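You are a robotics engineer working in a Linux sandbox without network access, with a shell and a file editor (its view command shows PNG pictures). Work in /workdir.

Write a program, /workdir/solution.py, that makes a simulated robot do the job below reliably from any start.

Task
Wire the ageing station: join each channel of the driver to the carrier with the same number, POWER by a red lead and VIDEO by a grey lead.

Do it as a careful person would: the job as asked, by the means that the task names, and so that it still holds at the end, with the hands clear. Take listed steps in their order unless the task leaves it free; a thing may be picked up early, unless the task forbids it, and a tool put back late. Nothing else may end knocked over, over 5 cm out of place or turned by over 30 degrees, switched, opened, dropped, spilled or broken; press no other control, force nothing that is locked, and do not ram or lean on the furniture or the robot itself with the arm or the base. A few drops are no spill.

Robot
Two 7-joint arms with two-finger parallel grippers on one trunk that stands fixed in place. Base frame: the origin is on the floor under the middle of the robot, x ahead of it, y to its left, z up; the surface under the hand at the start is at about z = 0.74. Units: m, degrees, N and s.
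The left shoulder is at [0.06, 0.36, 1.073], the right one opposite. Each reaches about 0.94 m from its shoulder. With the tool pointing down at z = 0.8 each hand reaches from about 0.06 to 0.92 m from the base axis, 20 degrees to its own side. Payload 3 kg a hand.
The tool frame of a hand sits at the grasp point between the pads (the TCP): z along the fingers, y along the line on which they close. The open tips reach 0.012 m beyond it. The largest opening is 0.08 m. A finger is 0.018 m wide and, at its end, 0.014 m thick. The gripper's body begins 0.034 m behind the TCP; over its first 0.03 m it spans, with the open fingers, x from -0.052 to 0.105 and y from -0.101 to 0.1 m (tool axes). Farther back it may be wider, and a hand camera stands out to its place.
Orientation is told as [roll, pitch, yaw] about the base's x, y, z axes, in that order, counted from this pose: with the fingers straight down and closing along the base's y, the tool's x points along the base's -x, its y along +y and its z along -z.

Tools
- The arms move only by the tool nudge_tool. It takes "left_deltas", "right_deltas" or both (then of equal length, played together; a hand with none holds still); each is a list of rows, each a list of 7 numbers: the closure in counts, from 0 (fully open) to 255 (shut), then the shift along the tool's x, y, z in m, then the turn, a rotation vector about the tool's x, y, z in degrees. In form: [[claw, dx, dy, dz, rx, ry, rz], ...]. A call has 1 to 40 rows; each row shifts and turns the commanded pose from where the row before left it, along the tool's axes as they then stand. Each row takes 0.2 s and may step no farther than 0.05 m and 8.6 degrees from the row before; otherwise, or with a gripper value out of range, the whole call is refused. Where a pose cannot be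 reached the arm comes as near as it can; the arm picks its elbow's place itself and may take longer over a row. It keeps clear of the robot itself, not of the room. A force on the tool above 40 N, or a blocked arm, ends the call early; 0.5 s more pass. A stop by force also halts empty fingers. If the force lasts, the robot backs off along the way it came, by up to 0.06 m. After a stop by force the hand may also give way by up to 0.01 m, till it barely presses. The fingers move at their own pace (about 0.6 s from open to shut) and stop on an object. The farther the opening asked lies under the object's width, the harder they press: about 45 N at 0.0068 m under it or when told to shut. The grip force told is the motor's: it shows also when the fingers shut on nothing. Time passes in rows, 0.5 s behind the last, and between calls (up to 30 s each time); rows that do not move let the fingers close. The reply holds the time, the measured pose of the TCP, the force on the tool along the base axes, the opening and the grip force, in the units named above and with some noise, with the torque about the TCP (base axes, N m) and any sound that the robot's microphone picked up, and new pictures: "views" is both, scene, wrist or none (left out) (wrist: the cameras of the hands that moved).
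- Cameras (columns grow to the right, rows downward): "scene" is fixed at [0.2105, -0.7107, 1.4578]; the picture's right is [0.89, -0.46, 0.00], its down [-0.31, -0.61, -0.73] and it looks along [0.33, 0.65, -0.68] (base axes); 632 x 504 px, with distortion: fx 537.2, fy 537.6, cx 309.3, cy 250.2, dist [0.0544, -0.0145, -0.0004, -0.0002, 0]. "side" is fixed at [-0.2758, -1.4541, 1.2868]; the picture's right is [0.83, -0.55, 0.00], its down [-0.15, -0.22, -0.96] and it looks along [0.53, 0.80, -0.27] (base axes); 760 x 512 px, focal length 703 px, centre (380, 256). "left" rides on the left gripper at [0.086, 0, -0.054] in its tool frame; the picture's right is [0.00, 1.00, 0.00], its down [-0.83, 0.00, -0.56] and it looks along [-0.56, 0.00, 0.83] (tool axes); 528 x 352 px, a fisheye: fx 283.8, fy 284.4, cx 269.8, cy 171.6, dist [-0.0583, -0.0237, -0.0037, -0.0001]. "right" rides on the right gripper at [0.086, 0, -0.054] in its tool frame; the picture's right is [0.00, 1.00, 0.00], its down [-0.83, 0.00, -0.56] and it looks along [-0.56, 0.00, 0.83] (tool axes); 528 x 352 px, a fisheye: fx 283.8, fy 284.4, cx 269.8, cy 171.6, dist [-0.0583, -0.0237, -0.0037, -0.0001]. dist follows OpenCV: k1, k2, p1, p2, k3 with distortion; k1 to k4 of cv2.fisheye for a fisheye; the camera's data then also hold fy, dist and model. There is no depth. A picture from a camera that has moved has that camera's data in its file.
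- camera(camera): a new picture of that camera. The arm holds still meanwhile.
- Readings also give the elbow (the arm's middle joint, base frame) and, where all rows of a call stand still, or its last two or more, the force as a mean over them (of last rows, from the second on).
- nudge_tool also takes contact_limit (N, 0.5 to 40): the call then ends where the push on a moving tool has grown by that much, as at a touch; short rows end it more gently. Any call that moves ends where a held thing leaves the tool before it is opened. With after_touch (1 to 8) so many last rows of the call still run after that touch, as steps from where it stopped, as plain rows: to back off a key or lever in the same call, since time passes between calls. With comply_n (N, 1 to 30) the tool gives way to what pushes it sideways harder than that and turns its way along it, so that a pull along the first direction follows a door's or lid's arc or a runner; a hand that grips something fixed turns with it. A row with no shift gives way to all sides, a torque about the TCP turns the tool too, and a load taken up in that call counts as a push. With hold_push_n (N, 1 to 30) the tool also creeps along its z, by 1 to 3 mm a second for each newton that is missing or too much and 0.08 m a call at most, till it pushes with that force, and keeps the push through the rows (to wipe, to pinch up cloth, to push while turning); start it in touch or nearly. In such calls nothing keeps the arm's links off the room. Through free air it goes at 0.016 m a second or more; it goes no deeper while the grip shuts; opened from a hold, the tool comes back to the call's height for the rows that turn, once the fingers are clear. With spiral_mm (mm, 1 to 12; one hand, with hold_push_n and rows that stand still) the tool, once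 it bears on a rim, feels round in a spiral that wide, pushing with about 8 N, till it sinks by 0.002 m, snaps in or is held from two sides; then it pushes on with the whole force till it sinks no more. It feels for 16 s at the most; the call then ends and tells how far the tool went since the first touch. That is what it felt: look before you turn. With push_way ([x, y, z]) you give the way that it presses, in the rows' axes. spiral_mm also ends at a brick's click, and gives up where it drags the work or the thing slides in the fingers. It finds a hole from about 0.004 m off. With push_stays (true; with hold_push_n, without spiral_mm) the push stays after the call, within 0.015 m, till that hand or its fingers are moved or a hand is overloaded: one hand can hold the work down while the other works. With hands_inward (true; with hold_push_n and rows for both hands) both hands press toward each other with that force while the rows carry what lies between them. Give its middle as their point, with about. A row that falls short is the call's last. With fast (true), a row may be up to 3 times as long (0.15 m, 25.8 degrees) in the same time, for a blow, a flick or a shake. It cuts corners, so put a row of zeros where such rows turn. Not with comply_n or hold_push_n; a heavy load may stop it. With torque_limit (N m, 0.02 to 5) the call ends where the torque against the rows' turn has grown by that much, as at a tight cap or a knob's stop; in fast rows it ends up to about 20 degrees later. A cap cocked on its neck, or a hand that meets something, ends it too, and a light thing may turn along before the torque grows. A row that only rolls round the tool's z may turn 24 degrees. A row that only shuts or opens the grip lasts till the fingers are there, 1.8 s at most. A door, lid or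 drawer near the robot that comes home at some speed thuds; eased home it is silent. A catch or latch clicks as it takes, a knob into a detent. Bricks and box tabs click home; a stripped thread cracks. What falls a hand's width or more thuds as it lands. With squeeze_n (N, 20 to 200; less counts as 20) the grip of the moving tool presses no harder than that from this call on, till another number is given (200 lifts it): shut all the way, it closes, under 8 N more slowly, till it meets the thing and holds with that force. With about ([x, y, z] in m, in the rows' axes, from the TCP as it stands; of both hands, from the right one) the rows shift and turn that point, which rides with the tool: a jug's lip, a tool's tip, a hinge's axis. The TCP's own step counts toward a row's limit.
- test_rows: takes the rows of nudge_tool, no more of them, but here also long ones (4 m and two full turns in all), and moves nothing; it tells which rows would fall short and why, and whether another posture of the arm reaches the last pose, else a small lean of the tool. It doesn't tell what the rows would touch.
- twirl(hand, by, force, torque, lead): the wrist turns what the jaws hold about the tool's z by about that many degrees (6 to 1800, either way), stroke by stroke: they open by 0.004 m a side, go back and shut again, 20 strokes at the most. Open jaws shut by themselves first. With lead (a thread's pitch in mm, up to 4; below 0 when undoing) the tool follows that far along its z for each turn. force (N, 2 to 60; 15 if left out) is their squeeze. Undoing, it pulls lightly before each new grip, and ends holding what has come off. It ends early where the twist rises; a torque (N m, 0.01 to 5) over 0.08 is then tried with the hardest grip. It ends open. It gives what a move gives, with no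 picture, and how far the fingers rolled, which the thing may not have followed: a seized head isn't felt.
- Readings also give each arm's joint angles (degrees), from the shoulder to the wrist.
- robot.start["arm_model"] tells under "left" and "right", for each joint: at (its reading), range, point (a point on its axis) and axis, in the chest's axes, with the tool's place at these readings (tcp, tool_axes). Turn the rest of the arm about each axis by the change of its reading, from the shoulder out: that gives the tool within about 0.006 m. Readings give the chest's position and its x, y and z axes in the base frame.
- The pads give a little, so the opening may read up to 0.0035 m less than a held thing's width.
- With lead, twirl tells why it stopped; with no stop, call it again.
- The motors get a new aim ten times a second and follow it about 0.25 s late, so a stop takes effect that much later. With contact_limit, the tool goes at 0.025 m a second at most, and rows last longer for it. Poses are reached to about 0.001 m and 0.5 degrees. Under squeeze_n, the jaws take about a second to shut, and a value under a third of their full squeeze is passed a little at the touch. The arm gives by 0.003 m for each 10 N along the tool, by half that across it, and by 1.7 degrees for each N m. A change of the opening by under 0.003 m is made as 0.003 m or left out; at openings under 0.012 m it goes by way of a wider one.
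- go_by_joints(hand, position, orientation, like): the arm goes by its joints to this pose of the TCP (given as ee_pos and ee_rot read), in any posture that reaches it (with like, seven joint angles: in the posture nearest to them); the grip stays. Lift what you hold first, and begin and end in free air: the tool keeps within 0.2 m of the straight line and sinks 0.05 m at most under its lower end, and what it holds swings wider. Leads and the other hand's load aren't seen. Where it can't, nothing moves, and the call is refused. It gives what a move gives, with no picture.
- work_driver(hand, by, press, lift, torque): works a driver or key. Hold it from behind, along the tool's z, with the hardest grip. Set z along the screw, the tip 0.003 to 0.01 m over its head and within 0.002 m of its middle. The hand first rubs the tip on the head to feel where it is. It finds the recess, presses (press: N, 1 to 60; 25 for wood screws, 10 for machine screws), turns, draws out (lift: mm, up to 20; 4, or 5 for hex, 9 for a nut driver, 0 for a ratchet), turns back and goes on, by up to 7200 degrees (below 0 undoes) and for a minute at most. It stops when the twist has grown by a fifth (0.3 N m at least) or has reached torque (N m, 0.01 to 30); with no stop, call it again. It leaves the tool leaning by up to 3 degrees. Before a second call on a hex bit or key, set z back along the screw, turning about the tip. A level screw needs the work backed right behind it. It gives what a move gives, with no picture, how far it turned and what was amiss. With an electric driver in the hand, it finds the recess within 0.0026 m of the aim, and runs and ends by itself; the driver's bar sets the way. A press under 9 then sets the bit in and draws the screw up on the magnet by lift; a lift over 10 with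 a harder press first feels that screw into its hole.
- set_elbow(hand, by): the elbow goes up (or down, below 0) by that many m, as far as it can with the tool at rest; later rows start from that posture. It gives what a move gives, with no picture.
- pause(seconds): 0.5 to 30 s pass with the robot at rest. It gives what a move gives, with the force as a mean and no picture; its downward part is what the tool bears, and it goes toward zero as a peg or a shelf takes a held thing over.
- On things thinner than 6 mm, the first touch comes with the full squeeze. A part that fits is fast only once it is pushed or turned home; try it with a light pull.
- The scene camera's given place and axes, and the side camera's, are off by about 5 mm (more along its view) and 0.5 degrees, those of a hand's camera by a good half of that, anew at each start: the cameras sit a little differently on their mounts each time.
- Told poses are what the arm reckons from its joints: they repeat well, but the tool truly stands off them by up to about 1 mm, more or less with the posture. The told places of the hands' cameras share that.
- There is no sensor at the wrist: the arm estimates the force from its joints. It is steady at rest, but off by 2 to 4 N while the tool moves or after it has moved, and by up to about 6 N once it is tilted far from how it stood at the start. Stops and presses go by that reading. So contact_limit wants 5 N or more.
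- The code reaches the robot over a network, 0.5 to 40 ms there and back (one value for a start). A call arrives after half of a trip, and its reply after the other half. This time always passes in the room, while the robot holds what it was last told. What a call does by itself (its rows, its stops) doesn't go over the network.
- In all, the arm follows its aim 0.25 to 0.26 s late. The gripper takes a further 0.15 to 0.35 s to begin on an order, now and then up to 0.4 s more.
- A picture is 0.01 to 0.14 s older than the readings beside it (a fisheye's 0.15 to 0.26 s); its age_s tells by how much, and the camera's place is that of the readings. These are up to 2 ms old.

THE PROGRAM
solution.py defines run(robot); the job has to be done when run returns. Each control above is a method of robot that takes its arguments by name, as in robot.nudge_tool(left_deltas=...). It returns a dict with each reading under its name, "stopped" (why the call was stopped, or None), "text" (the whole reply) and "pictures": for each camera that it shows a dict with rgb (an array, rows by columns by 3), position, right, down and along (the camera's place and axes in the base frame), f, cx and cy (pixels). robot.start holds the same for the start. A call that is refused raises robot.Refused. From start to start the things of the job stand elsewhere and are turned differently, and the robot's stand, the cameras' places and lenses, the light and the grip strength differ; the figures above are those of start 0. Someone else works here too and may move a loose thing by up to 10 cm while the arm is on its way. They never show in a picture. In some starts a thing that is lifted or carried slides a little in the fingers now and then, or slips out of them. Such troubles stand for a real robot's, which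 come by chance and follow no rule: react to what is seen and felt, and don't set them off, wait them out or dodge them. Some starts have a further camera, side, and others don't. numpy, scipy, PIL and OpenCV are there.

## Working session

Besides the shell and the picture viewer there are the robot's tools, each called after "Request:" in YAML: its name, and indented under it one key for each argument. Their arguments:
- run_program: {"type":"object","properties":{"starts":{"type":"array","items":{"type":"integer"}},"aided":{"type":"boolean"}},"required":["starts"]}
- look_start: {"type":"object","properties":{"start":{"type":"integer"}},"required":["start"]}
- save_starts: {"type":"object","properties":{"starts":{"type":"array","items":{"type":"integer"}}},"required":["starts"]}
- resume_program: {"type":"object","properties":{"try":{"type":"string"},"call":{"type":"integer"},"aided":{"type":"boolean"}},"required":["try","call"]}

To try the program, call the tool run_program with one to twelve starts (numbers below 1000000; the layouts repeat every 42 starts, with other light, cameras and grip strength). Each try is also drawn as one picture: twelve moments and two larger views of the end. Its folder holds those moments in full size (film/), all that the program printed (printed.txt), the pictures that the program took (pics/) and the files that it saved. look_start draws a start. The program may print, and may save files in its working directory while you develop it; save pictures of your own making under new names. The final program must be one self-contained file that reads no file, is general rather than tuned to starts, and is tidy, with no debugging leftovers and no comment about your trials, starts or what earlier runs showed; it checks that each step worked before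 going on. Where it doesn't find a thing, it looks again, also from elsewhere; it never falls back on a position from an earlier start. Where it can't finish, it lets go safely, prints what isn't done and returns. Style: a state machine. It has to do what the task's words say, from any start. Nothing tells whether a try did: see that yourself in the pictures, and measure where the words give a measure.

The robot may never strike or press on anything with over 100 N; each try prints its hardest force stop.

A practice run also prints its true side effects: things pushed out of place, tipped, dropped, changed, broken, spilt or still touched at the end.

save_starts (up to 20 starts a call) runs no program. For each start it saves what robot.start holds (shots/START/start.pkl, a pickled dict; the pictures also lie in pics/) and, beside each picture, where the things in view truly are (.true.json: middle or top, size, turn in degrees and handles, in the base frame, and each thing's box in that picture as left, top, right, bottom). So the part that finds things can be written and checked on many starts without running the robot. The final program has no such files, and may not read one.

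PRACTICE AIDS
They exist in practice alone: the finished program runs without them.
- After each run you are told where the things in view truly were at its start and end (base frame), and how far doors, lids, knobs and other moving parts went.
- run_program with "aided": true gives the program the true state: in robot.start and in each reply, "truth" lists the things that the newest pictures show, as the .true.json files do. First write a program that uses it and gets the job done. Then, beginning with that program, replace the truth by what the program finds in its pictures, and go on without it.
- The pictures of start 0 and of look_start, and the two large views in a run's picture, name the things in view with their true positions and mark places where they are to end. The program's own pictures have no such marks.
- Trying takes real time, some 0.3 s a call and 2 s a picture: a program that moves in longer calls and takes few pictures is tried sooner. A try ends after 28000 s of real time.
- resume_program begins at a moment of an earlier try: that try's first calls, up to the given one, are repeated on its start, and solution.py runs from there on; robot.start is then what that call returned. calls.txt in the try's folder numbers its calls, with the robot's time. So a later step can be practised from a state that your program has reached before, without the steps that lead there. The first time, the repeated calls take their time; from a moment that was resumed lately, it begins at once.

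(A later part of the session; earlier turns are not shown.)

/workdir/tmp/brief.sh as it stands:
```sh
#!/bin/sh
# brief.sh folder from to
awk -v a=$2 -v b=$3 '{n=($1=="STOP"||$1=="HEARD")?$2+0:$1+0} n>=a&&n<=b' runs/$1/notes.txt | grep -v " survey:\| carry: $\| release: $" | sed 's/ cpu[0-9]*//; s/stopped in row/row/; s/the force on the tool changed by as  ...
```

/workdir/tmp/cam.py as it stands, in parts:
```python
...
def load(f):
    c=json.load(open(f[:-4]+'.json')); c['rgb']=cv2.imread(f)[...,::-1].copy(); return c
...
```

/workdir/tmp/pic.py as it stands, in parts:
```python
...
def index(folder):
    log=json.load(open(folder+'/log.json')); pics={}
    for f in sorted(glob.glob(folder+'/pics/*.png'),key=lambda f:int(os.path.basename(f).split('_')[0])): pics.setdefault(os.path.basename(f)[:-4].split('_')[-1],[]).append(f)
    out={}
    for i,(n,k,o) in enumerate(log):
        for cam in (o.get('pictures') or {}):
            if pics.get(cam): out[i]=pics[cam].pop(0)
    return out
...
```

View /workdir/runs/014_start0/film.png

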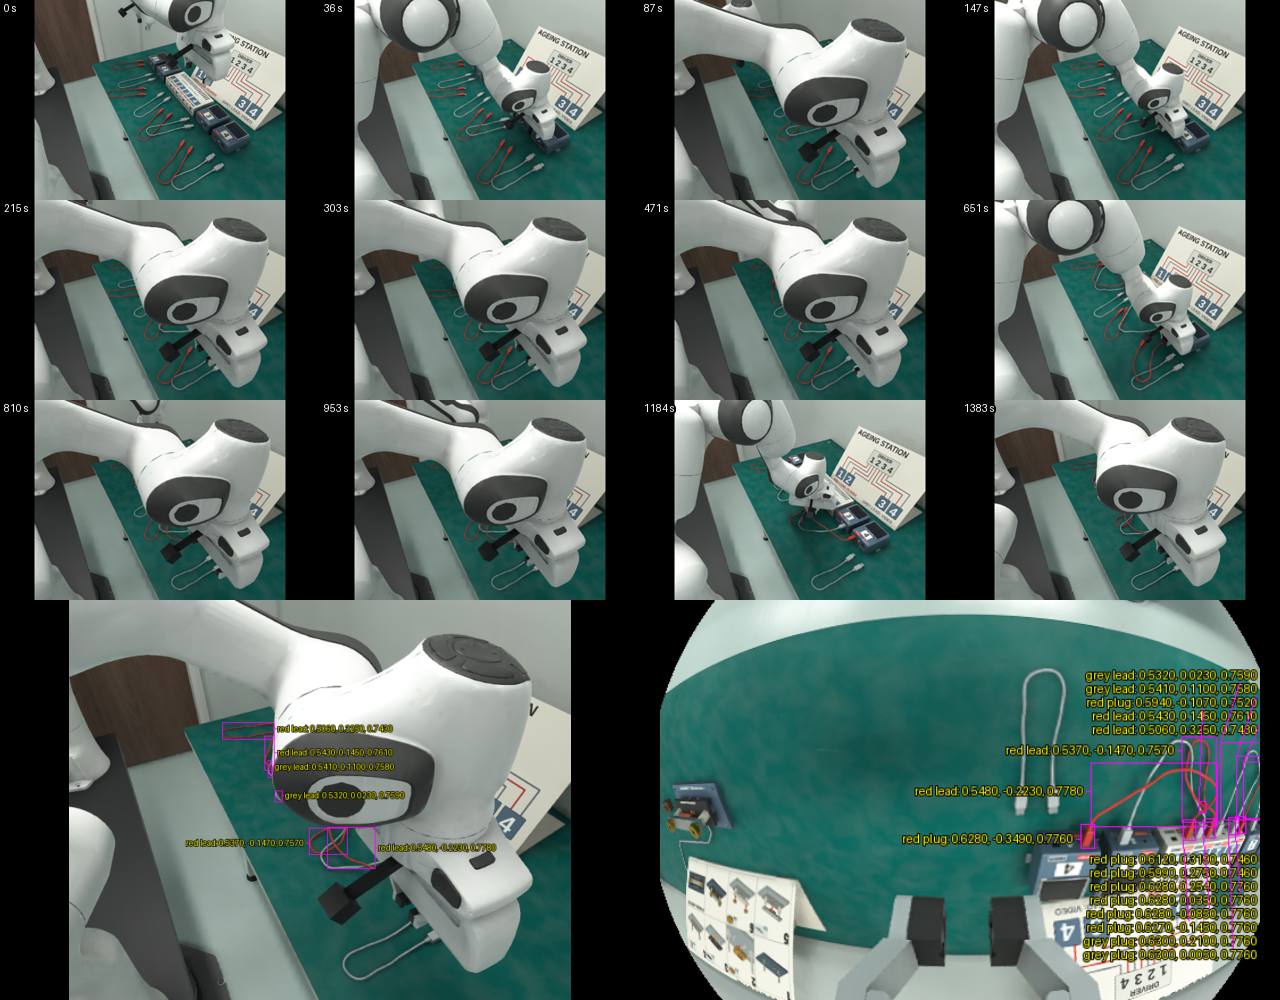

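```bash
cd /workdir; cat tmp/pic.py; python - <<'E'
import json
L=json.load(open('runs/014_start0/log.json'))
print([i for i in range(645,800) if L[i][0]=='camera'])
for i in range(699,706):
    n,k,o=L[i]
    print(i,n,{a:b for a,b in k.items() if 'deltas' not in a}, len(k.get('right_deltas',[])), o.get('right_ee_pos'),o.get('right_wrist_force'),o.get('stopped'))
E
sh tmp/brief.sh 014_start0 0 380 200 | grep -v "line_up\|rise\| push\|pick:  w1" | cut -c1-260
```

```text
"""pic.py folder call [call...] : montage of the hand pictures taken at (or first after) these calls; options s=scale, c=cols, crop=x0,y0,x1,y1"""
import sys,json,glob,os,cv2,numpy as np
def index(folder):
    log=json.load(open(folder+'/log.json')); pics={}
    for f in sorted(glob.glob(folder+'/pics/*.png'),key=lambda f:int(os.path.basename(f).split('_')[0])): pics.setdefault(os.path.basename(f)[:-4].split('_')[-1],[]).append(f)
    out={}
    for i,(n,k,o) in enumerate(log):
        for cam in (o.get('pictures') or {}):
            if pics.get(cam): out[i]=pics[cam].pop(0)
    return out
if __name__=='__main__':
    folder=sys.argv[1]; opt=dict(a.split('=') for a in sys.argv[2:] if '=' in a); calls=[int(a) for a in sys.argv[2:] if '=' not in a]
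    ix=index(folder); s=float(opt.get('s',1)); cols=int(opt.get('c',3)); ims=[]
    for c in calls:
        k=min(i for i in ix if i>=c); im=cv2.imread(ix[k])
        if 'crop' in opt:
            x0,y0,x1,y1=map(int,opt['crop'].split(',')); im=im[y0:y1,x0:x1]
        im=cv2.resize(np.clip(im*float(opt.get('g',1.3)),0,255).astype(np.uint8),None,fx=s,fy=s,interpolation=cv2.INTER_CUBIC)
        cv2.putText(im,str(k),(4,16),0,0.55,(0,255,255),2); ims.append(im)
    while len(ims)%cols: ims.append(ims[0]*0)
    cv2.imwrite('/workdir/tmp/m.png',np.vstack([np.hstack(ims[i:i+cols]) for i in range(0,len(ims),cols)]))
[654, 657, 660, 663, 670, 673, 690, 693, 696, 699, 707, 710, 713, 716, 732, 736, 739, 742, 750, 753, 756, 759, 768, 771, 774, 777, 792, 795, 798]
699 camera {'camera': 'right'} 0 None None None
700 nudge_tool {} 1 [0.5098, -0.0698, 0.8177] [-0.1, -0.8, 0.0] None
701 nudge_tool {} 1 [0.5101, -0.0695, 0.803] [-0.3, -0.2, 0.3] None
702 nudge_tool {'contact_limit': 10} 20 [0.5534, -0.1113, 0.7659] [-3.8, 2.1, 1.5] None
703 nudge_tool {'contact_limit': 8} 4 [0.5531, -0.1108, 0.764] [-1.1, 0.6, 1.5] stopped in row 3 (right hand): the force on the tool passed its limit at 40 N (the readings are from after the stop); the commanded pose is now the measured one
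704 nudge_tool {'contact_limit': 11} 16 [0.5532, -0.1109, 0.9211] [-0.3, 1.0, -2.0] None
705 nudge_tool {} 7 [0.5726, 0.0192, 0.951] [-1.0, -0.3, -1.1] None
1-0 t0 locate: 
1-50 t55 calibrate: 
51-81 t88 overview: 16+0 r(-30,389,6.7 y-16 p-1 r-3 m0.73) r(-43,344,6.8 y-16 p-2 r5 m0.74) g(-48,240,7.8 y-4 p-2 r-6 m0.59) g(-52,194,7.7 y-4 p-2 r6 m0.60) r(-126,151,6.7 y-22 p-2 r0 m0.75) r(-143,10
82-82 t107 choose: right g(-53,-169,7.8 y-15 p-2 r-4 m0.60) -> C3g
92-94 t125 approach: g(-53,-169,7.7 y-15 p-2 r-6 m0.76) grasp (-55.8,-169.1,14.0 y-15.2 p0.0 r0.0) o26 c0.0 s-0
122-121 t159 choose: right g(-47,-129,7.9 y-10 p-2 r1 m0.70) -> D3g
131-133 t176 approach: g(-47,-128,7.4 y-17 p-2 r-6 m0.76) grasp (-49.2,-128.3,14.0 y-17.3 p0.0 r0.0) o26 c0.0 s-0
160-160 t215 choose: left g(-48,240,7.8 y-4 p-2 r-6 m0.59) -> C1g
170-172 t231 approach: g(-49,240,8.1 y-5 p-3 r-9 m0.74) grasp (-51.1,240.8,14.0 y-5.2 p0.0 r0.0) o26 c0.1 s5
199-198 t265 choose: left g(-52,194,8.5 y-4 p-3 r3 m0.67) -> D1g
208-210 t281 approach: g(-52,194,7.7 y-5 p-2 r-8 m0.74) grasp (-54.6,195.0,14.0 y-5.5 p0.0 r0.0) o26 c0.0 s-0
237-236 t318 choose: left r(-126,150,6.6 y-23 p-3 r-1 m0.76) -> C2r
246-276 t363 overview: 12+4 r(-30,388,6.9 y-15 p-1 r-3 m0.72) r(-43,344,7.0 y-15 p-1 r6 m0.75) r(-126,150,6.6 y-23 p0 r-3 m0.73) r(-143,108,6.8 y-22 p-1 r-2 m0.74) g(-64,63,8.1 y15 p-3 r4 m0.52) g(-52
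287-289 t396 approach: r(-126,151,6.9 y-23 p-2 r1 m0.81) no grasp
290-296 t410 pull_free: r(-126,151,6.9 y-23 p-2 r1 m0.81) grasp (-171.6,170.5,13.4 y-23.2 p0.0 r0.0) o16 c1.3 s-0 w2.4
297-297 t412 let_go: 
308-307 t428 choose: left r(-144,108,6.7 y-23 p-2 r-1 m0.76) -> D1r
308-310 t436 approach: r(-144,108,6.3 y-23 p-2 r-2 m0.80) grasp (-146.4,109.8,14.0 y-23.6 p0.0 r0.0) o22 c0.0 s-0
336-335 t471 choose: left r(-153,225,6.4 y-11 p-2 r2 m0.76) -> C1r
345-347 t487 approach: r(-140,223,6.7 y58 p0 r-4 m0.81) no grasp
     STOP 352 row 4: contact
348-352 t496 pull_free: r(-140,223,6.7 y58 p0 r-4 m0.81) grasp (-170.4,173.2,13.5 y64.3 p0.0 r0.0) o12 c4.5 s0 w12.4
353-352 t496 let_go: 
363-365 t522 approach: r(-141,223,7.1 y58 p0 r-4 m0.81) no grasp
366-372 t537 pull_free: r(-141,223,7.1 y58 p0 r-4 m0.81) grasp (-175.0,164.1,12.6 y67.3 p0.0 r0.0) o16 c2.3 s0 w2.4
373-373 t538 let_go: 
     INJECT 440 [ 0.   1.1 -2.6]
     INJECT 628 [0.  1.9 3. ]
     INJECT 671 [ 0.  -1.4  2. ]
```

```bash
cd /workdir; python tmp/pic.py runs/014_start0 663 696 699 716 742 759 289 347 365 c=3 s=0.9
```

```text
(no output)
```

View /workdir/tmp/m.png

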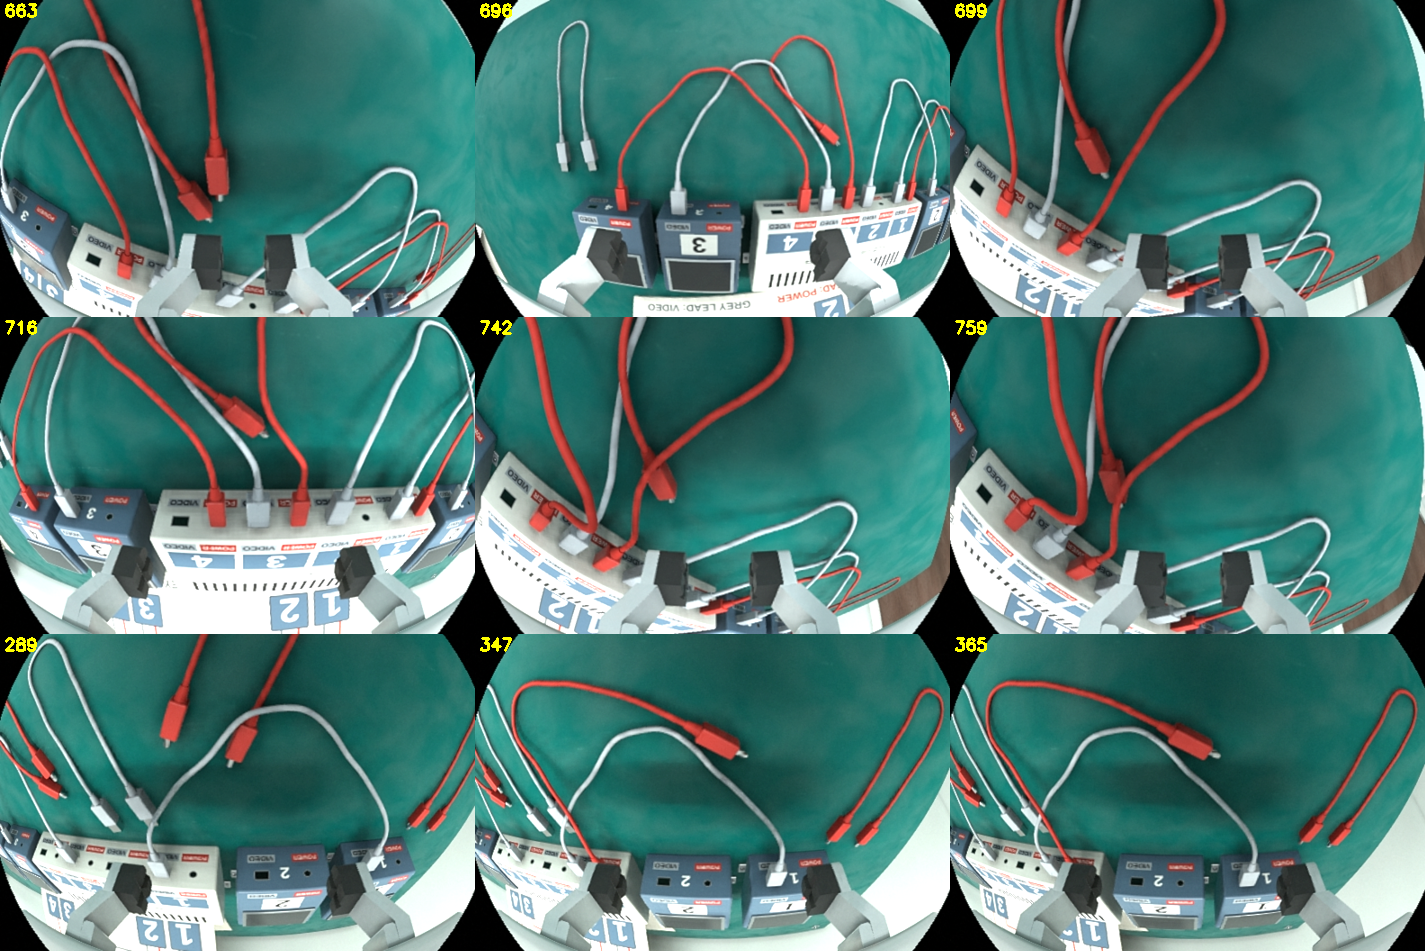

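```bash
cd /workdir; for s in 1 2 3 4; do echo "== $s"; sh tmp/brief.sh 014_start$s 82 2000 150 | grep -v "line_up\| rise\| push\|pick:  w1[15].. held\|choose\|let_go\|sank and bears" | awk '!/approach/ || /no grasp/ || !/ c[01]\.[0-9] s-?[05]$/' | cut -c1-150; done
```

```text
== 1
151-154 t205 feel: -1.5:1 5.8:0 off [ 1.7 -2.9]
174-176 t234 approach: r(-71,-25,5.9 y-22 p-1 r0 m0.78) grasp (-73.7,-24.6,14.0 y-22.6 p0.0 r0.0) o22 c0.3 s9
211-213 t282 approach: r(-89,-68,6.1 y-21 p0 r0 m0.70) grasp (-90.2,-70.6,14.0 y-13.3 p0.0 r0.0) o25 c3.0 s-39
325-327 t445 approach: r(-74,168,6.5 y11 p-2 r-3 m0.79) grasp (-80.2,167.1,14.0 y11.4 p0.0 r0.0) o22 c1.4 s25
361-363 t495 approach: r(-63,126,6.2 y-13 p0 r-3 m0.84) grasp (-65.2,127.4,14.0 y-13.5 p0.0 r0.0) o22 c0.3 s-10
417-420 t574 feel: -1.9:-0 5.8:1 off [1.6 4.6]
572-575 t790 feel: -0.1:1 9.4:1 off [0.2 4.8] SNAP
589-619 t846 overview: 3+13 r(-106,-221,5.8 y40 p-1 r3 m0.75) g(-102,-320,7.9 y8 p-2 r-1 m0.45) g(-96,-366,7.4 y8 p-1 r-8 m0.61)
630-632 t876 approach: r(-107,-221,7.0 y40 p-1 r-2 m0.78) grasp (-109.0,-222.5,14.0 y40.0 p0.0 r0.0) o22 c1.3 s-11
658-688 t951 overview: 2+14 g(-103,-321,7.5 y9 p-2 r-2 m0.57) g(-96,-366,7.6 y9 p-1 r0 m0.54)
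738-740 t1034 approach: g(-102,-315,6.9 y-16 p-1 r-12 m0.72) grasp (-104.1,-314.9,14.0 y-16.2 p0.0 r0.0) o26 c0.6 s19
     STOP 745 row 1: LIMIT 40 N 
768-768 t1081 finish: 
== 2
167-169 t230 approach: g(-69,33,7.6 y-20 p0 r1 m0.78) grasp (-71.4,34.1,14.0 y-20.2 p0.0 r0.0) o26 c0.8 s-23
205-207 t280 approach: g(-52,74,8.0 y-8 p1 r0 m0.71) grasp (-54.1,75.2,14.0 y-8.4 p0.0 r0.0) o26 c0.7 s20
245-247 t334 approach: r(-115,-10,6.8 y9 p-2 r-3 m0.80) grasp (-117.7,-10.7,14.0 y9.4 p0.0 r0.0) o22 c0.9 s-25
357-359 t484 approach: g(-67,-165,7.8 y0 p-3 r-6 m0.67) grasp (-69.1,-165.5,14.0 y-0.5 p0.0 r0.0) o26 c1.2 s40
415-418 t576 feel: -1.1:1 3.3:1 off [-0.6  5. ]
552-554 t775 approach: g(-97,282,7.4 y-19 p0 r-8 m0.73) grasp (-97.4,282.5,14.0 y-19.4 p0.0 r0.0) o21 c2.9 s0
652-655 t924 feel: -0.5:1 5.0:1 off [1.2 3.2]
692-695 t980 feel: -2.1:5 3.2:2 off [-1.4 -2.9]
704-704 t995 finish: 
== 3
132-134 t182 approach: g(-116,-130,6.6 y42 p-2 r2 m0.80) grasp (-117.7,-132.3,14.0 y43.0 p0.0 r0.0) o26 c1.2 s-11
152-155 t212 feel: -0.5:-1 5.6:-1 off [-0.4  1.9]
174-176 t242 approach: r(-88,-35,6.2 y14 p-2 r-4 m0.81) grasp (-90.1,-35.7,14.0 y14.0 p0.0 r0.0) o22 c1.3 s29
     STOP 179 row 10: contact
177-179 t247 pick:  w22.1 FAILED at (-97.3,-8.2,24.9 y14.3 p-0.1 r0.1)
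190-192 t270 approach: r(-88,-37,6.1 y4 p-1 r-5 m0.80) grasp (-90.2,-38.0,14.0 y4.8 p0.0 r0.0) o17 c1.5 s30
227-229 t321 approach: r(-75,-77,5.9 y-1 p0 r4 m0.82) grasp (-77.3,-77.2,14.0 y-1.1 p0.0 r0.0) o22 c0.6 s-15
     STOP 241 row 2: contact
     STOP 242 row 3: contact
246-249 t356 feel: -8.2:-0 -4.0:-2 off [3.3 4. ] SNAP
300-302 t427 approach: r(-78,-227,6.7 y2 p0 r0 m0.81) grasp (-80.7,-227.5,14.0 y2.3 p0.0 r0.0) o22 c1.3 s-15
318-321 t461 feel: -4.2:-2 4.6:-2 off [-0.2  1.8] SNAP
376-378 t540 approach: g(-70,-316,7.6 y-21 p-3 r-7 m0.72) grasp (-72.4,-315.4,14.0 y-21.2 p0.0 r0.0) o26 c2.5 s-51
379-383 t549 pick:  w0.0 FAILED at (-72.7,-315.1,14.4 y-21.5 p0.1 r0.0)
395-397 t572 approach: g(-40,-324,6.6 y-107 p1 r3 m0.67) no grasp
398-404 t587 pull_free: g(-40,-324,6.6 y-107 p1 r3 m0.67) grasp (-66.7,-179.6,12.0 y-5.2 p0.0 r0.0) o16 c25.6 s60 w1.9
416-418 t615 approach: g(-34,-311,6.9 y-87 p-1 r0 m0.68) no grasp
419-424 t626 pull_free: g(-34,-311,6.9 y-87 p-1 r0 m0.68) grasp (-104.9,-187.5,23.6 y-36.5 p0.0 r0.0) o12 c18.0 s36 w0.0
     STOP 426 row 8: contact
     STOP 427 row 3: contact
     STOP 428 row 3: contact
     STOP 429 row 3: contact
     STOP 430 row 3: contact
443-445 t661 approach: g(-33,-311,6.5 y-88 p-2 r0 m0.68) no grasp
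446-451 t672 pull_free: g(-33,-311,6.5 y-88 p-2 r0 m0.68) grasp (-103.8,-184.2,19.0 y-12.0 p0.0 r0.0) o16 c14.3 s20 w0.0
463-465 t696 approach: g(-33,-311,6.7 y-87 p-2 r1 m0.68) no grasp
     STOP 472 row 10: contact
466-472 t709 pull_free: g(-33,-311,6.7 y-87 p-2 r1 m0.68) grasp (-94.4,-186.0,15.1 y-24.0 p0.0 r0.0) o16 c11.8 s18 w2.9
     STOP 474 row 10: contact
488-490 t742 approach: g(-29,-281,5.4 y-40 p2 r3 m0.70) no grasp
491-497 t755 pull_free: g(-29,-281,5.4 y-40 p2 r3 m0.70) grasp (-76.6,-245.6,18.3 y-34.7 p0.0 r0.0) o12 c3.5 s8 w2.7
     STOP 499 row 9: contact
513-515 t786 approach: g(-60,-242,6.3 y-21 p0 r-6 m0.78) grasp (-68.7,-239.2,15.1 y-21.5 p-14.0 r0.0) o21 c5.4 s5
     STOP 519 row 3: contact
516-519 t793 pick:  w21.4 FAILED at (-68.8,-239.1,23.6 y-21.4 p-14.1 r-0.1)
530-532 t816 approach: g(-58,-241,7.0 y-17 p-1 r-8 m0.78) grasp (-66.0,-239.3,13.9 y-17.3 p-7.0 r-0.0) o21 c2.9 s-0
627-630 t954 feel: -0.7:-2 7.4:-0 off [0.4 3. ]
649-651 t991 approach: r(-71,168,6.5 y-26 p-1 r-3 m0.78) grasp (-73.3,169.2,14.0 y-26.7 p0.0 r0.0) o22 c1.1 s31
687-717 t1074 overview: 6+11 r(-65,396,6.8 y30 p-2 r3 m0.74) r(-43,356,7.2 y30 p-3 r0 m0.71) g(-114,243,7.5 y-18 p0 r-18 m0.60) r(-120,236,14.0 y-35 p
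728-730 t1111 approach: r(-92,127,6.1 y-30 p-3 r0 m0.79) grasp (-92.8,130.6,14.0 y-30.4 p0.0 r0.0) o22 c1.5 s-22
754-784 t1179 overview: 4+12 r(-65,396,7.0 y31 p-2 r3 m0.74) r(-43,356,7.4 y30 p-2 r0 m0.70) g(-114,243,7.1 y-18 p-1 r-11 m0.68) g(-122,227,7.6 y-7 p-
794-796 t1204 approach: g(-115,243,7.7 y-18 p-1 r-3 m0.78) no grasp
797-803 t1218 pull_free: g(-115,243,7.7 y-18 p-1 r-3 m0.78) grasp (-151.9,256.8,16.5 y-18.7 p0.0 r0.0) o12 c1.5 s0 w2.6
824-826 t1256 approach: g(-147,319,6.7 y-13 p-1 r-1 m0.82) grasp (-149.1,320.2,17.0 y-13.2 p0.0 r0.0) o21 c3.0 s-49
883-886 t1351 feel: -1.8:-2 6.8:-1 off [0.2 3.8]
970-970 t1480 finish: 
== 4
92-94 t129 approach: g(-64,-156,7.0 y-24 p-1 r-3 m0.77) grasp (-66.0,-155.9,14.0 y-24.2 p0.0 r0.0) o26 c0.6 s-18
206-208 t286 approach: r(-113,-59,6.2 y-22 p-1 r-1 m0.79) grasp (-115.6,-58.7,14.0 y-22.1 p0.0 r0.0) o17 c1.9 s19
     STOP 212 row 3: contact
209-212 t293 pick:  w17.0 FAILED at (-115.0,-58.1,24.0 y-22.1 p-0.1 r-0.1)
223-225 t317 approach: r(-109,-66,6.2 y-38 p0 r-2 m0.79) grasp (-111.1,-64.9,14.0 y-38.5 p0.0 r0.0) o17 c3.0 s-39
     STOP 229 row 4: contact
226-229 t325 pick:  w17.3 FAILED at (-110.9,-64.5,16.1 y-38.6 p-0.1 r0.0)
240-242 t349 approach: r(-79,-33,6.7 y-23 p-1 r4 m0.78) grasp (-81.7,-33.0,14.0 y-23.8 p0.0 r0.0) o22 c1.8 s-55
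     STOP 250 row 5: contact
251-252 t366 put_down: 
328-331 t480 feel: -1.3:4 6.1:4 off [ 1.1 -3.6]
372-375 t548 feel: -1.5:-2 6.9:2 off [0.7 4.8]
433-435 t638 approach: r(-79,150,6.1 y20 p0 r-4 m0.69) grasp (-81.4,149.5,14.0 y20.0 p0.0 r0.0) o22 c1.2 s38
491-494 t731 feel: -0.5:2 4.6:4 off [ 0.6 -3.4]
724-727 t1091 feel: -1.8:-0 -1.8:7 off [ 4.3 11. ]
728-730 t1094 withdraw: 
731-732 t1107 put_down: 
809-809 t1228 finish: 
```

```bash
cd /workdir; for s in 5 7 11; do echo "== $s"; sh tmp/brief.sh 014_start$s 82 2000 150 | grep -v "line_up\| rise\| push\|pick:  w1[15].. held\|choose\|let_go\|sank and bears" | awk '!/approach/ || /no grasp/ || !/ c[01]\.[0-9] s-?[05]$/' | cut -c1-150; done; for s in 1 2 3 4 5 7 11; do grep INJECT runs/014_start$s/notes.txt | tr '\n' ' ' | sed 's/ *INJECT//g; s/  */ /g'; echo; done
```

```text
== 5
128-130 t172 approach: r(-129,-202,7.1 y11 p-2 r4 m0.80) grasp (-132.0,-200.9,17.0 y11.2 p0.0 r3.0) o22 c3.1 s29
     STOP 134 row 3: contact
131-134 t179 pick:  w22.2 FAILED at (-132.1,-200.9,25.2 y11.3 p-0.2 r2.6)
145-147 t202 approach: r(-126,-204,6.8 y23 p-2 r-3 m0.81) grasp (-129.0,-203.5,17.0 y23.1 p0.0 r3.0) o22 c4.4 s37
259-289 t391 overview: 12+4 r(-212,334,6.4 y15 p-2 r5 m0.75) r(-200,290,6.6 y15 p-1 r0 m0.77) g(-72,203,8.1 y26 p-3 r8 m0.63) g(-49,163,8.3 y29 p-3 r0
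329-360 t493 overview: 11+5 r(-212,334,6.3 y15 p-2 r5 m0.74) r(-200,290,6.6 y15 p-2 r0 m0.77) g(-72,203,8.0 y26 p-3 r8 m0.62) g(-50,162,8.2 y29 p-3 r0
371-373 t527 approach: r(-113,-64,6.7 y-36 p-2 r1 m0.80) grasp (-114.7,-63.5,14.0 y-36.0 p0.0 r0.0) o22 c1.2 s12
407-409 t579 approach: g(-127,-329,7.4 y25 p-1 r1 m0.78) grasp (-129.8,-330.4,14.0 y25.9 p0.0 r0.0) o26 c0.3 s9
426-429 t614 feel: -0.9:4 7.1:2 off [0.6 4.4]
469-472 t676 feel: 1.7:1 7.0:2 off [0.2 0.2]
490-520 t732 overview: 8+8 r(-212,334,6.5 y15 p-2 r4 m0.73) r(-200,290,6.7 y15 p-2 r0 m0.76) g(-72,203,8.2 y26 p-3 r7 m0.62) g(-50,162,8.2 y28 p-3 r-1
558-588 t826 overview: 7+9 r(-212,334,6.5 y15 p-2 r5 m0.76) r(-200,289,6.8 y15 p-2 r0 m0.77) g(-72,203,8.1 y26 p-3 r7 m0.63) g(-49,162,8.2 y28 p-3 r0 
637-639 t910 approach: r(-118,103,7.3 y14 p-1 r-2 m0.75) grasp (-121.9,102.6,18.4 y14.5 p-7.0 r0.0) o22 c5.2 s-19
674-676 t964 approach: r(-122,138,6.7 y40 p0 r-5 m0.81) no grasp
677-683 t979 pull_free: r(-122,138,6.7 y40 p0 r-5 m0.81) grasp (-188.9,54.7,15.0 y70.5 p0.0 r0.0) o16 c4.3 s-0 w2.4
695-697 t1007 approach: r(-177,90,6.8 y91 p0 r0 m0.83) grasp (-174.6,84.2,18.5 y83.9 p0.0 r0.0) o25 c6.2 s3
698-702 t1017 pick:  w3.0 FAILED at (-171.6,85.1,20.1 y84.0 p-0.3 r-0.2)
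714-716 t1044 approach: r(-183,118,9.5 y93 p-1 r1 m0.82) grasp (-183.1,118.9,18.2 y93.2 p0.0 r0.0) o22 c1.4 s-1
753-755 t1102 approach: g(-72,203,7.7 y32 p0 r-4 m0.71) grasp (-74.6,202.1,14.0 y32.1 p0.0 r0.0) o26 c1.2 s34
773-776 t1138 feel: -0.7:2 6.9:2 off [-1.9  4. ]
794-796 t1168 approach: g(-48,162,9.3 y-18 p-2 r-4 m0.65) no grasp
797-803 t1186 pull_free: g(-48,162,9.3 y-18 p-2 r-4 m0.65) grasp (-75.4,172.2,17.2 y-1.7 p0.0 r0.0) o23 c2.8 s55 w3.7
925-925 t1372 finish: 
== 7
     STOP 134 row 4: contact
164-166 t227 approach: g(-95,24,7.4 y-11 p-2 r-8 m0.74) grasp (-103.2,26.1,13.9 y-11.5 p-7.0 r0.0) o26 c1.4 s-10
     STOP 170 row 5: contact
202-204 t276 approach: g(-84,68,6.9 y0 p-2 r2 m0.71) grasp (-86.5,68.8,14.0 y0.0 p0.0 r0.0) o26 c0.9 s30
238-240 t328 approach: g(-184,242,7.0 y26 p-2 r0 m0.78) grasp (-186.1,241.9,14.0 y26.7 p0.0 r0.0) o26 c0.2 s4
276-278 t380 approach: g(-141,193,7.5 y-56 p0 r0 m0.79) grasp (-142.6,194.8,14.0 y-56.3 p0.0 r0.0) o26 c1.4 s-25
335-338 t476 feel: 0.5:0 7.1:1 off [1.7 1.5]
356-358 t504 approach: g(-135,-126,6.9 y49 p0 r0 m0.79) grasp (-137.3,-128.3,14.0 y49.1 p0.0 r0.0) o26 c1.2 s-10
375-378 t533 feel: -1.1:1 7.5:1 off [ 0.6 -3.3]
433-435 t611 approach: r(-100,-67,7.3 y-18 p-3 r6 m0.77) grasp (-103.0,-69.5,14.0 y-18.0 p0.0 r0.0) o22 c3.1 s-48
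453-456 t646 feel: -1.9:-1 7.8:0 off [-0.6 -2.8] SNAP
492-495 t716 feel: -0.8:1 8.0:2 off [0.3 4.7] SNAP
584-586 t845 approach: r(-106,-234,6.3 y19 p-1 r-2 m0.81) grasp (-108.1,-234.9,14.0 y19.2 p0.0 r0.0) o22 c1.0 s-9
639-642 t930 feel: 0.3:0 7.5:1 off [0.3 2.2]
692-692 t1005 finish: 
== 11
92-94 t131 approach: r(-140,94,6.9 y-4 p-3 r-2 m0.78) grasp (-142.3,95.1,17.0 y-4.9 p0.0 r-3.0) o22 c2.8 s-30
130-132 t193 approach: r(-148,145,7.3 y18 p-5 r0 m0.80) grasp (-150.3,145.5,17.0 y18.9 p0.0 r-3.0) o22 c2.7 s14
133-137 t201 pick:  w6.4 FAILED at (-150.8,145.6,16.9 y18.9 p0.3 r-3.1)
149-151 t228 approach: r(-143,171,6.2 y64 p-2 r-5 m0.81) grasp (-146.4,165.8,14.0 y64.8 p0.0 r0.0) o22 c1.8 s17
265-267 t395 approach: r(-189,-92,7.9 y-12 p-2 r-2 m0.69) grasp (-191.3,-92.5,17.0 y-12.4 p0.0 r0.0) o22 c1.3 s10
321-324 t485 feel: -0.5:0 4.5:2 off [2.  3.1]
439-442 t655 feel: -1.1:1 4.5:1 off [-1.9  4.3]
459-461 t680 approach: r(-76,-60,6.5 y8 p-3 r-1 m0.76) no grasp
462-468 t692 pull_free: r(-76,-60,6.5 y8 p-3 r-1 m0.76) grasp (-104.9,-64.9,14.9 y8.3 p0.0 r0.0) o16 c0.8 s20 w3.8
480-482 t721 approach: r(-94,-48,6.2 y2 p-2 r-1 m0.78) grasp (-100.5,-48.3,14.0 y2.0 p0.0 r0.0) o17 c3.9 s-0
517-519 t774 approach: g(-73,66,7.7 y-10 p-2 r0 m0.66) grasp (-75.7,67.1,14.0 y-10.9 p0.0 r0.0) o26 c1.5 s-44
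633-635 t938 approach: g(-132,197,6.1 y-52 p-1 r0 m0.77) grasp (-133.3,199.0,14.0 y-52.5 p0.0 r0.0) o26 c1.6 s18
     STOP 639 row 4: contact
636-639 t945 pick:  w25.8 FAILED at (-132.9,198.5,24.9 y-52.6 p0.2 r-0.1)
708-711 t1062 feel: -1.8:3 7.8:3 off [-2.2  4. ] SNAP
754-754 t1135 finish: 
 141 [ 0. 1.6 -4.3] 296 [ 0. -1.3 -3.2] 371 [ 0. 1.9 -2.4] 408 [0. 1.7 4.8] 562 [0. 0.5 4.6] 
 139 [ 0. -1.2 -2.8] 405 [ 0. -0.5 4.5] 602 [ 0. -0.4 -4. ] 642 [0. 1.3 3.3] 683 [ 0. -1.5 -3.9] 
 102 [ 0. -0.5 2.2] 142 [ 0. -0.4 2.5] 237 [0. 1.5 2.7] 310 [ 0. -0.3 2.6] 345 [ 0. 0.6 -3.2] 617 [0. 0. 3.8] 659 [ 0. -1.7 -3.9] 874 [ 0. -0.1 3.4] 
 319 [ 0. 1.5 -4.7] 362 [0. 0.9 4.3] 405 [ 0. -1.2 -2.9] 481 [ 0. 1.2 -4.3] 715 [ 0. 0.9 -2.8] 
 417 [0. 0.8 4.5] 763 [ 0. -1.4 4.3] 
 212 [ 0. -1.9 -2.3] 325 [0. 1.7 2.3] 366 [ 0. 0.6 -4.1] 443 [ 0. -1.2 -3.7] 482 [ 0. -0.1 4.3] 630 [0. 0.5 3.1] 670 [0. 0.8 2.9] 
 235 [ 0. -1. -2.5] 275 [ 0. 1.7 -4.5] 312 [0. 1.6 2.5] 429 [ 0. -1.5 4.5] 699 [ 0. -1.8 4.1] 
```

```bash
cd /workdir; cat > tmp/multi.py <<'E'
"""multi.py run:call ... options s c g crop"""
import sys,cv2,numpy as np
sys.path.insert(0,'/workdir/tmp')
from pic import index
opt=dict(a.split('=') for a in sys.argv[1:] if '=' in a); s=float(opt.get('s',1)); cols=int(opt.get('c',3)); ims=[]; cache={}
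for a in sys.argv[1:]:
    if '=' in a: continue
    run,calls=a.split(':')
    ix=cache.setdefault(run,index('/workdir/runs/'+run))
    for c in calls.split(','):
        k=min(i for i in ix if i>=int(c)); im=cv2.imread(ix[k])
        if 'crop' in opt:
            x0,y0,x1,y1=map(int,opt['crop'].split(',')); im=im[y0:y1,x0:x1]
        im=cv2.resize(np.clip(im*float(opt.get('g',1.3)),0,255).astype(np.uint8),None,fx=s,fy=s,interpolation=cv2.INTER_CUBIC)
        cv2.putText(im,run.split('_')[1][5:]+':'+str(k),(4,16),0,0.55,(0,255,255),2); ims.append(im)
while len(ims)%cols: ims.append(ims[0]*0)
cv2.imwrite('/workdir/tmp/m.png',np.vstack([np.hstack(ims[i:i+cols]) for i in range(0,len(ims),cols)]))
E
python tmp/multi.py 014_start3:176,192,378,397 014_start4:208,225,242,255 014_start5:130,147,697,716 014_start11:132,151,635,650 c=4 s=0.9 crop=60,0,480,300
```

```text
(no output)
```

View /workdir/tmp/m.png

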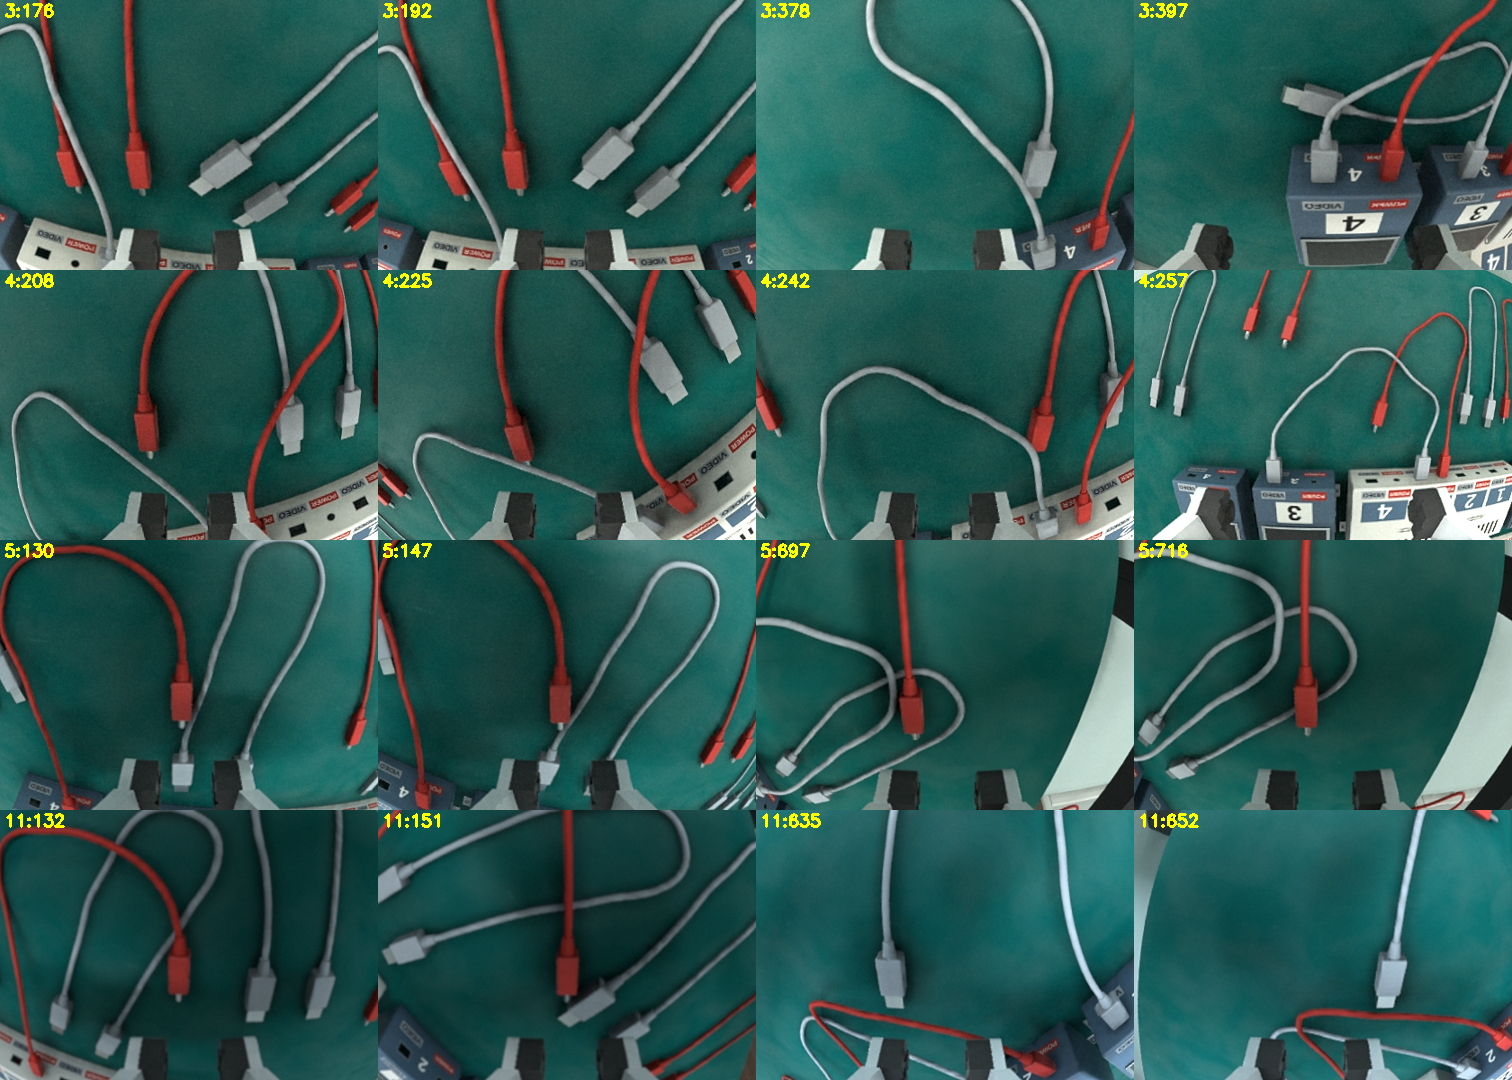

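```bash
cd /workdir; cat tmp/t5.py; cat tmp/logviews.py; cat tmp/dev.py; cat tmp/replay.py
```

```text
exec(open('/workdir/tmp/dev.py').read())
from logviews import Log
pl=lambda p:'%s(%d,%d,%.1f y%d p%d r%d m%.2f)' % (p.colour[0], *(p.position * 1000), *angles(p.pose), p.match)
ps_=lambda m:'(%.0f,%.0f,%.1f y%.0f p%.0f r%.0f)' % (*(m[:3, 3] * 1000), *angles(m@FINGERS_DOWN))
def S(n): return Socket(int(n[1])-1,RED if n[2]=='r' else GREY,n[0]=='D')
def draw(relief,plug,g,extra=None):
    im=np.dstack([np.clip(relief.low/0.012,0,1)*255,relief.high*200,np.clip(relief.rigid/0.05,0,1)*200]).astype(np.uint8)
    im=cv2.resize(im,None,fx=4,fy=4,interpolation=0)
    px=lambda p:np.int32(((p[...,:2]-relief.corner)/0.002+0.5)[...,::-1]*4)
    for c,h in plug.parts: cv2.polylines(im,[px(apply(plug.pose,corners(np.subtract(c,h),np.add(c,h))[[0,2,6,4]]))],True,(255,255,255),1)
    for gg,col in ((g,(255,255,0)),(extra,(255,0,255))):
      if gg:
        for T in (gg.tool,gg.entry):
            for lo,hi in gripper_boxes(gg.opening)[:2]: cv2.polylines(im,[px(apply(T,corners(lo,hi)[[1,3,7,5]]))],True,col,2 if T is gg.tool else 1)
    return im[300:720,140:540][::-1,::-1]
out=[];last=None
for f,a,b,pt,sock,seated in (('013_start1',207,218,(-74,168),'C2r','D2g C2g D3r C3r'),('013_start1',227,235,(-68,111),'D2r','D2g C2g D3r C3r'),('013_start1',314,325,(-67,-194),'C3g','D2g C2g D3r C3r'),('013_start1',458,469,(-70,-149),'D3g','C3g D3r C3r'),
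   ('013_start4',371,382,(-64,-342),'D4g','C4g C4r'),('013_start4',411,422,(-64,-336),'D4g','C4g C4r'),('013_start4',606,617,(-80,149),'C2r','C2g D2g D2r'),('013_start4',679,690,(-38,176),'C2r','C2g D2g D2r'),
   ('013_start2',239,250,(-102,-1),'D3r','C3g D3g'),('013_start2',268,279,(-86,-123),'C3r','C3g D3g'),('013_start2',367,378,(-39,-37),'D3r','C3g D3g C3r'),('013_start2',408,419,(-50,-30),'D3r','C3g D3g C3r')):
    if f!=last: L=Log('runs/'+f,globals()); last=f
    vs=L.views(a,b); ps=find_plugs(vs,pt[1]/1e3-0.1,pt[1]/1e3+0.1); p=min(ps,key=lambda p:np.linalg.norm(p.position[:2]*1e3-pt))
    t=time.time(); R=Relief(vs,p,[q for q in ps if q is not p],[S(n) for n in seated.split()]); h=vs[0].hand
    g=plan_plug_grasp(R,h,p.settled(),S(sock),15); t1=time.time()-t
    p.cord=trace_cord(vs,p); c=plan_cord_grasp(R,h,p)
    print(f[-1],a,pl(p),'%.1fs'%t1,g and 'c%.1f %s sweep %.0f'%(g.cost,ps_(g.tool),np.linalg.norm((g.entry-g.tool)[:2,3])*1e3),'cov',is_covered(R,p),'| cord',c and 'c%.1f pull %s'%(c.cost,(plan_pull(R,p,c.tool)[:2]*1e3).round()))
    out.append(draw(R,p,g,c))
save(np.vstack([np.hstack(out[i:i+4]) for i in (0,4,8)]))
"""Rebuild calibrated views from a logged try without replaying its decisions."""
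import sys,json,numpy as np
sys.path.insert(0,'/workdir/tmp')
from PIL import Image
from pic import index
class Log:
    def __init__(self,folder,G):
        self.G=G; self.folder=folder; self.log=json.load(open(folder+'/log.json')); self.ix=index(folder)
        self.notes=open(folder+'/notes.txt').read().split('\n')
        st=self.log[0][2]
        for cam,p in st['pictures'].items(): p['rgb']=np.array(Image.open(f'{folder}/pics/000_{cam}.png').convert('RGB'))
        class R: start=st
        self.hands={n:G['Hand'](R,n) for n in ('left','right')}
        rig,_=G['locate_rig']([G['View'](st['pictures'][n],h) for n,h in self.hands.items()])
        end=int([l for l in self.notes if ' calibrate:' in l][-1].split()[0].split('-')[1])
        for n,h in self.hands.items():
            h.frame=h.frame@rig
            G['calibrate'](h,[self.view(i) for i in self.ix if 0<i<=end and self.log[i][1].get('camera')==n])
    def view(self,i):
        i=min(k for k in self.ix if k>=i)
        (n,p),=self.log[i][2]['pictures'].items(); h=self.hands[n]
        j=i
        while n+'_ee_pos' not in self.log[j][2]: j-=1
        h.note(self.log[j][2]); p=dict(p,rgb=np.array(Image.open(self.ix[i]).convert('RGB')))
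        v=self.G['View'](p,h); v.call=i; v.hand=h; return v
    def views(self,a,b): return [self.view(i) for i in sorted(self.ix) if a<=i<=b]
import sys,glob,pickle,time,json; sys.path.insert(0,'/workdir/tmp')
exec(''.join(open(f).read() for f in sorted(glob.glob('/workdir/src/[a-y]_*.py'))))
np.set_printoptions(precision=4,suppress=True,linewidth=200)
def load_views(start):
    out=[]
    for d in pickle.load(open('/workdir/tmp/views.pkl','rb'))[start]:
        v=View.__new__(View); v.__dict__.update(d); v.rgb=v.rgb.astype(np.float32); v.__dict__.pop('warmth',None); out.append(v)
    return out
def draw_plug(im,view,plug,s=1,col=(255,255,0)):
    for c,h in plug.parts[::3]:
        P=view.project(apply(plug.pose,corners(np.subtract(c,h),np.add(c,h))))
        P=((P+0.5)*s-0.5)
        if P.min()<-100: continue
        for i in range(8):
            for b in (1,2,4):
                if not i&b: cv2.line(im,tuple((P[i]*16).astype(int)),tuple((P[i|b]*16).astype(int)),col,1,cv2.LINE_AA,4)
def save(im,f='/workdir/tmp/m.png'): cv2.imwrite(f,np.clip(im,0,255).astype(np.uint8)[...,::-1])
def crops(vs,pt,ps=(),r=55,s=4,n=8):
    out=[]
    for v in vs:
        c=v.project(np.array(pt,float))
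        if not v.shows(np.array(pt,float)): continue
        a=cv2.resize(v.rgb*1.5,None,fx=s,fy=s,interpolation=cv2.INTER_CUBIC).clip(0,255).astype(np.uint8)
        for p in ps: draw_plug(a,v,p,s)
        a=np.pad(a,((r*s,r*s),(r*s,r*s),(0,0))); x,y=(c*s).astype(int)
        out.append((np.linalg.norm(v.position-pt),a[y:y+2*r*s,x:x+2*r*s]))
    return np.hstack([o[1] for o in sorted(out,key=lambda o:o[0])[:n]])
def topview(vs,y0=-0.5,y1=0.5,x0=-0.4,x1=0.1,cell=0.0006,z=0.003):
    P=grid(np.arange(x1,x0,-cell),np.arange(y1,y0,-cell),[z]); T=0;W=1e-9
    for v in vs:
        ok=~(v.covered_by(gripper_boxes(v.opening),v.tool))
        s=v.sample(np.float32(np.dstack([v.rgb*ok[...,None],ok])),P); d=P-v.position
        w=(abs(d[...,2])/np.linalg.norm(d,axis=-1))[...,None]**30
        T=T+s[...,:3]*w; W=W+s[...,3:]*w
    im=np.clip(T/W*1.4,0,255).astype(np.uint8)
    return im,lambda p:np.stack([(y1-np.asarray(p)[...,1])/cell,(x1-np.asarray(p)[...,0])/cell],-1).round().astype(np.int32)
"""Offline replay of a logged try: a fake robot that returns the logged replies."""
import json, glob, os, numpy as np
from PIL import Image
class End(Exception): pass
class Replay:
    replay = True
    class Refused(Exception): pass
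    def __init__(self, folder):
        self.folder = folder
        self.log = json.load(open(folder + '/log.json'))
        self.pics = {}
        for f in sorted(glob.glob(folder + '/pics/*.png'),key=lambda f:int(os.path.basename(f).split('_')[0])):
            cam = os.path.basename(f)[:-4].split('_')[-1]
            self.pics.setdefault(cam, []).append(f)
        self.i = 0
        self.start = self.fill(self.log[0][2])
    def fill(self, o):
        for cam, p in (o.get('pictures') or {}).items():
            f = self.pics[cam].pop(0)
            p['rgb'] = np.array(Image.open(f).convert('RGB')); p['file'] = f
        return o
    def __getattr__(self, name):
        def call(**k):
            self.i += 1
            if self.i >= len(self.log): raise End()
            n, kk, o = self.log[self.i]
            if n != name: raise End(f'diverged at {self.i}: {n} vs {name}')
            return self.fill(o)
        return call
```

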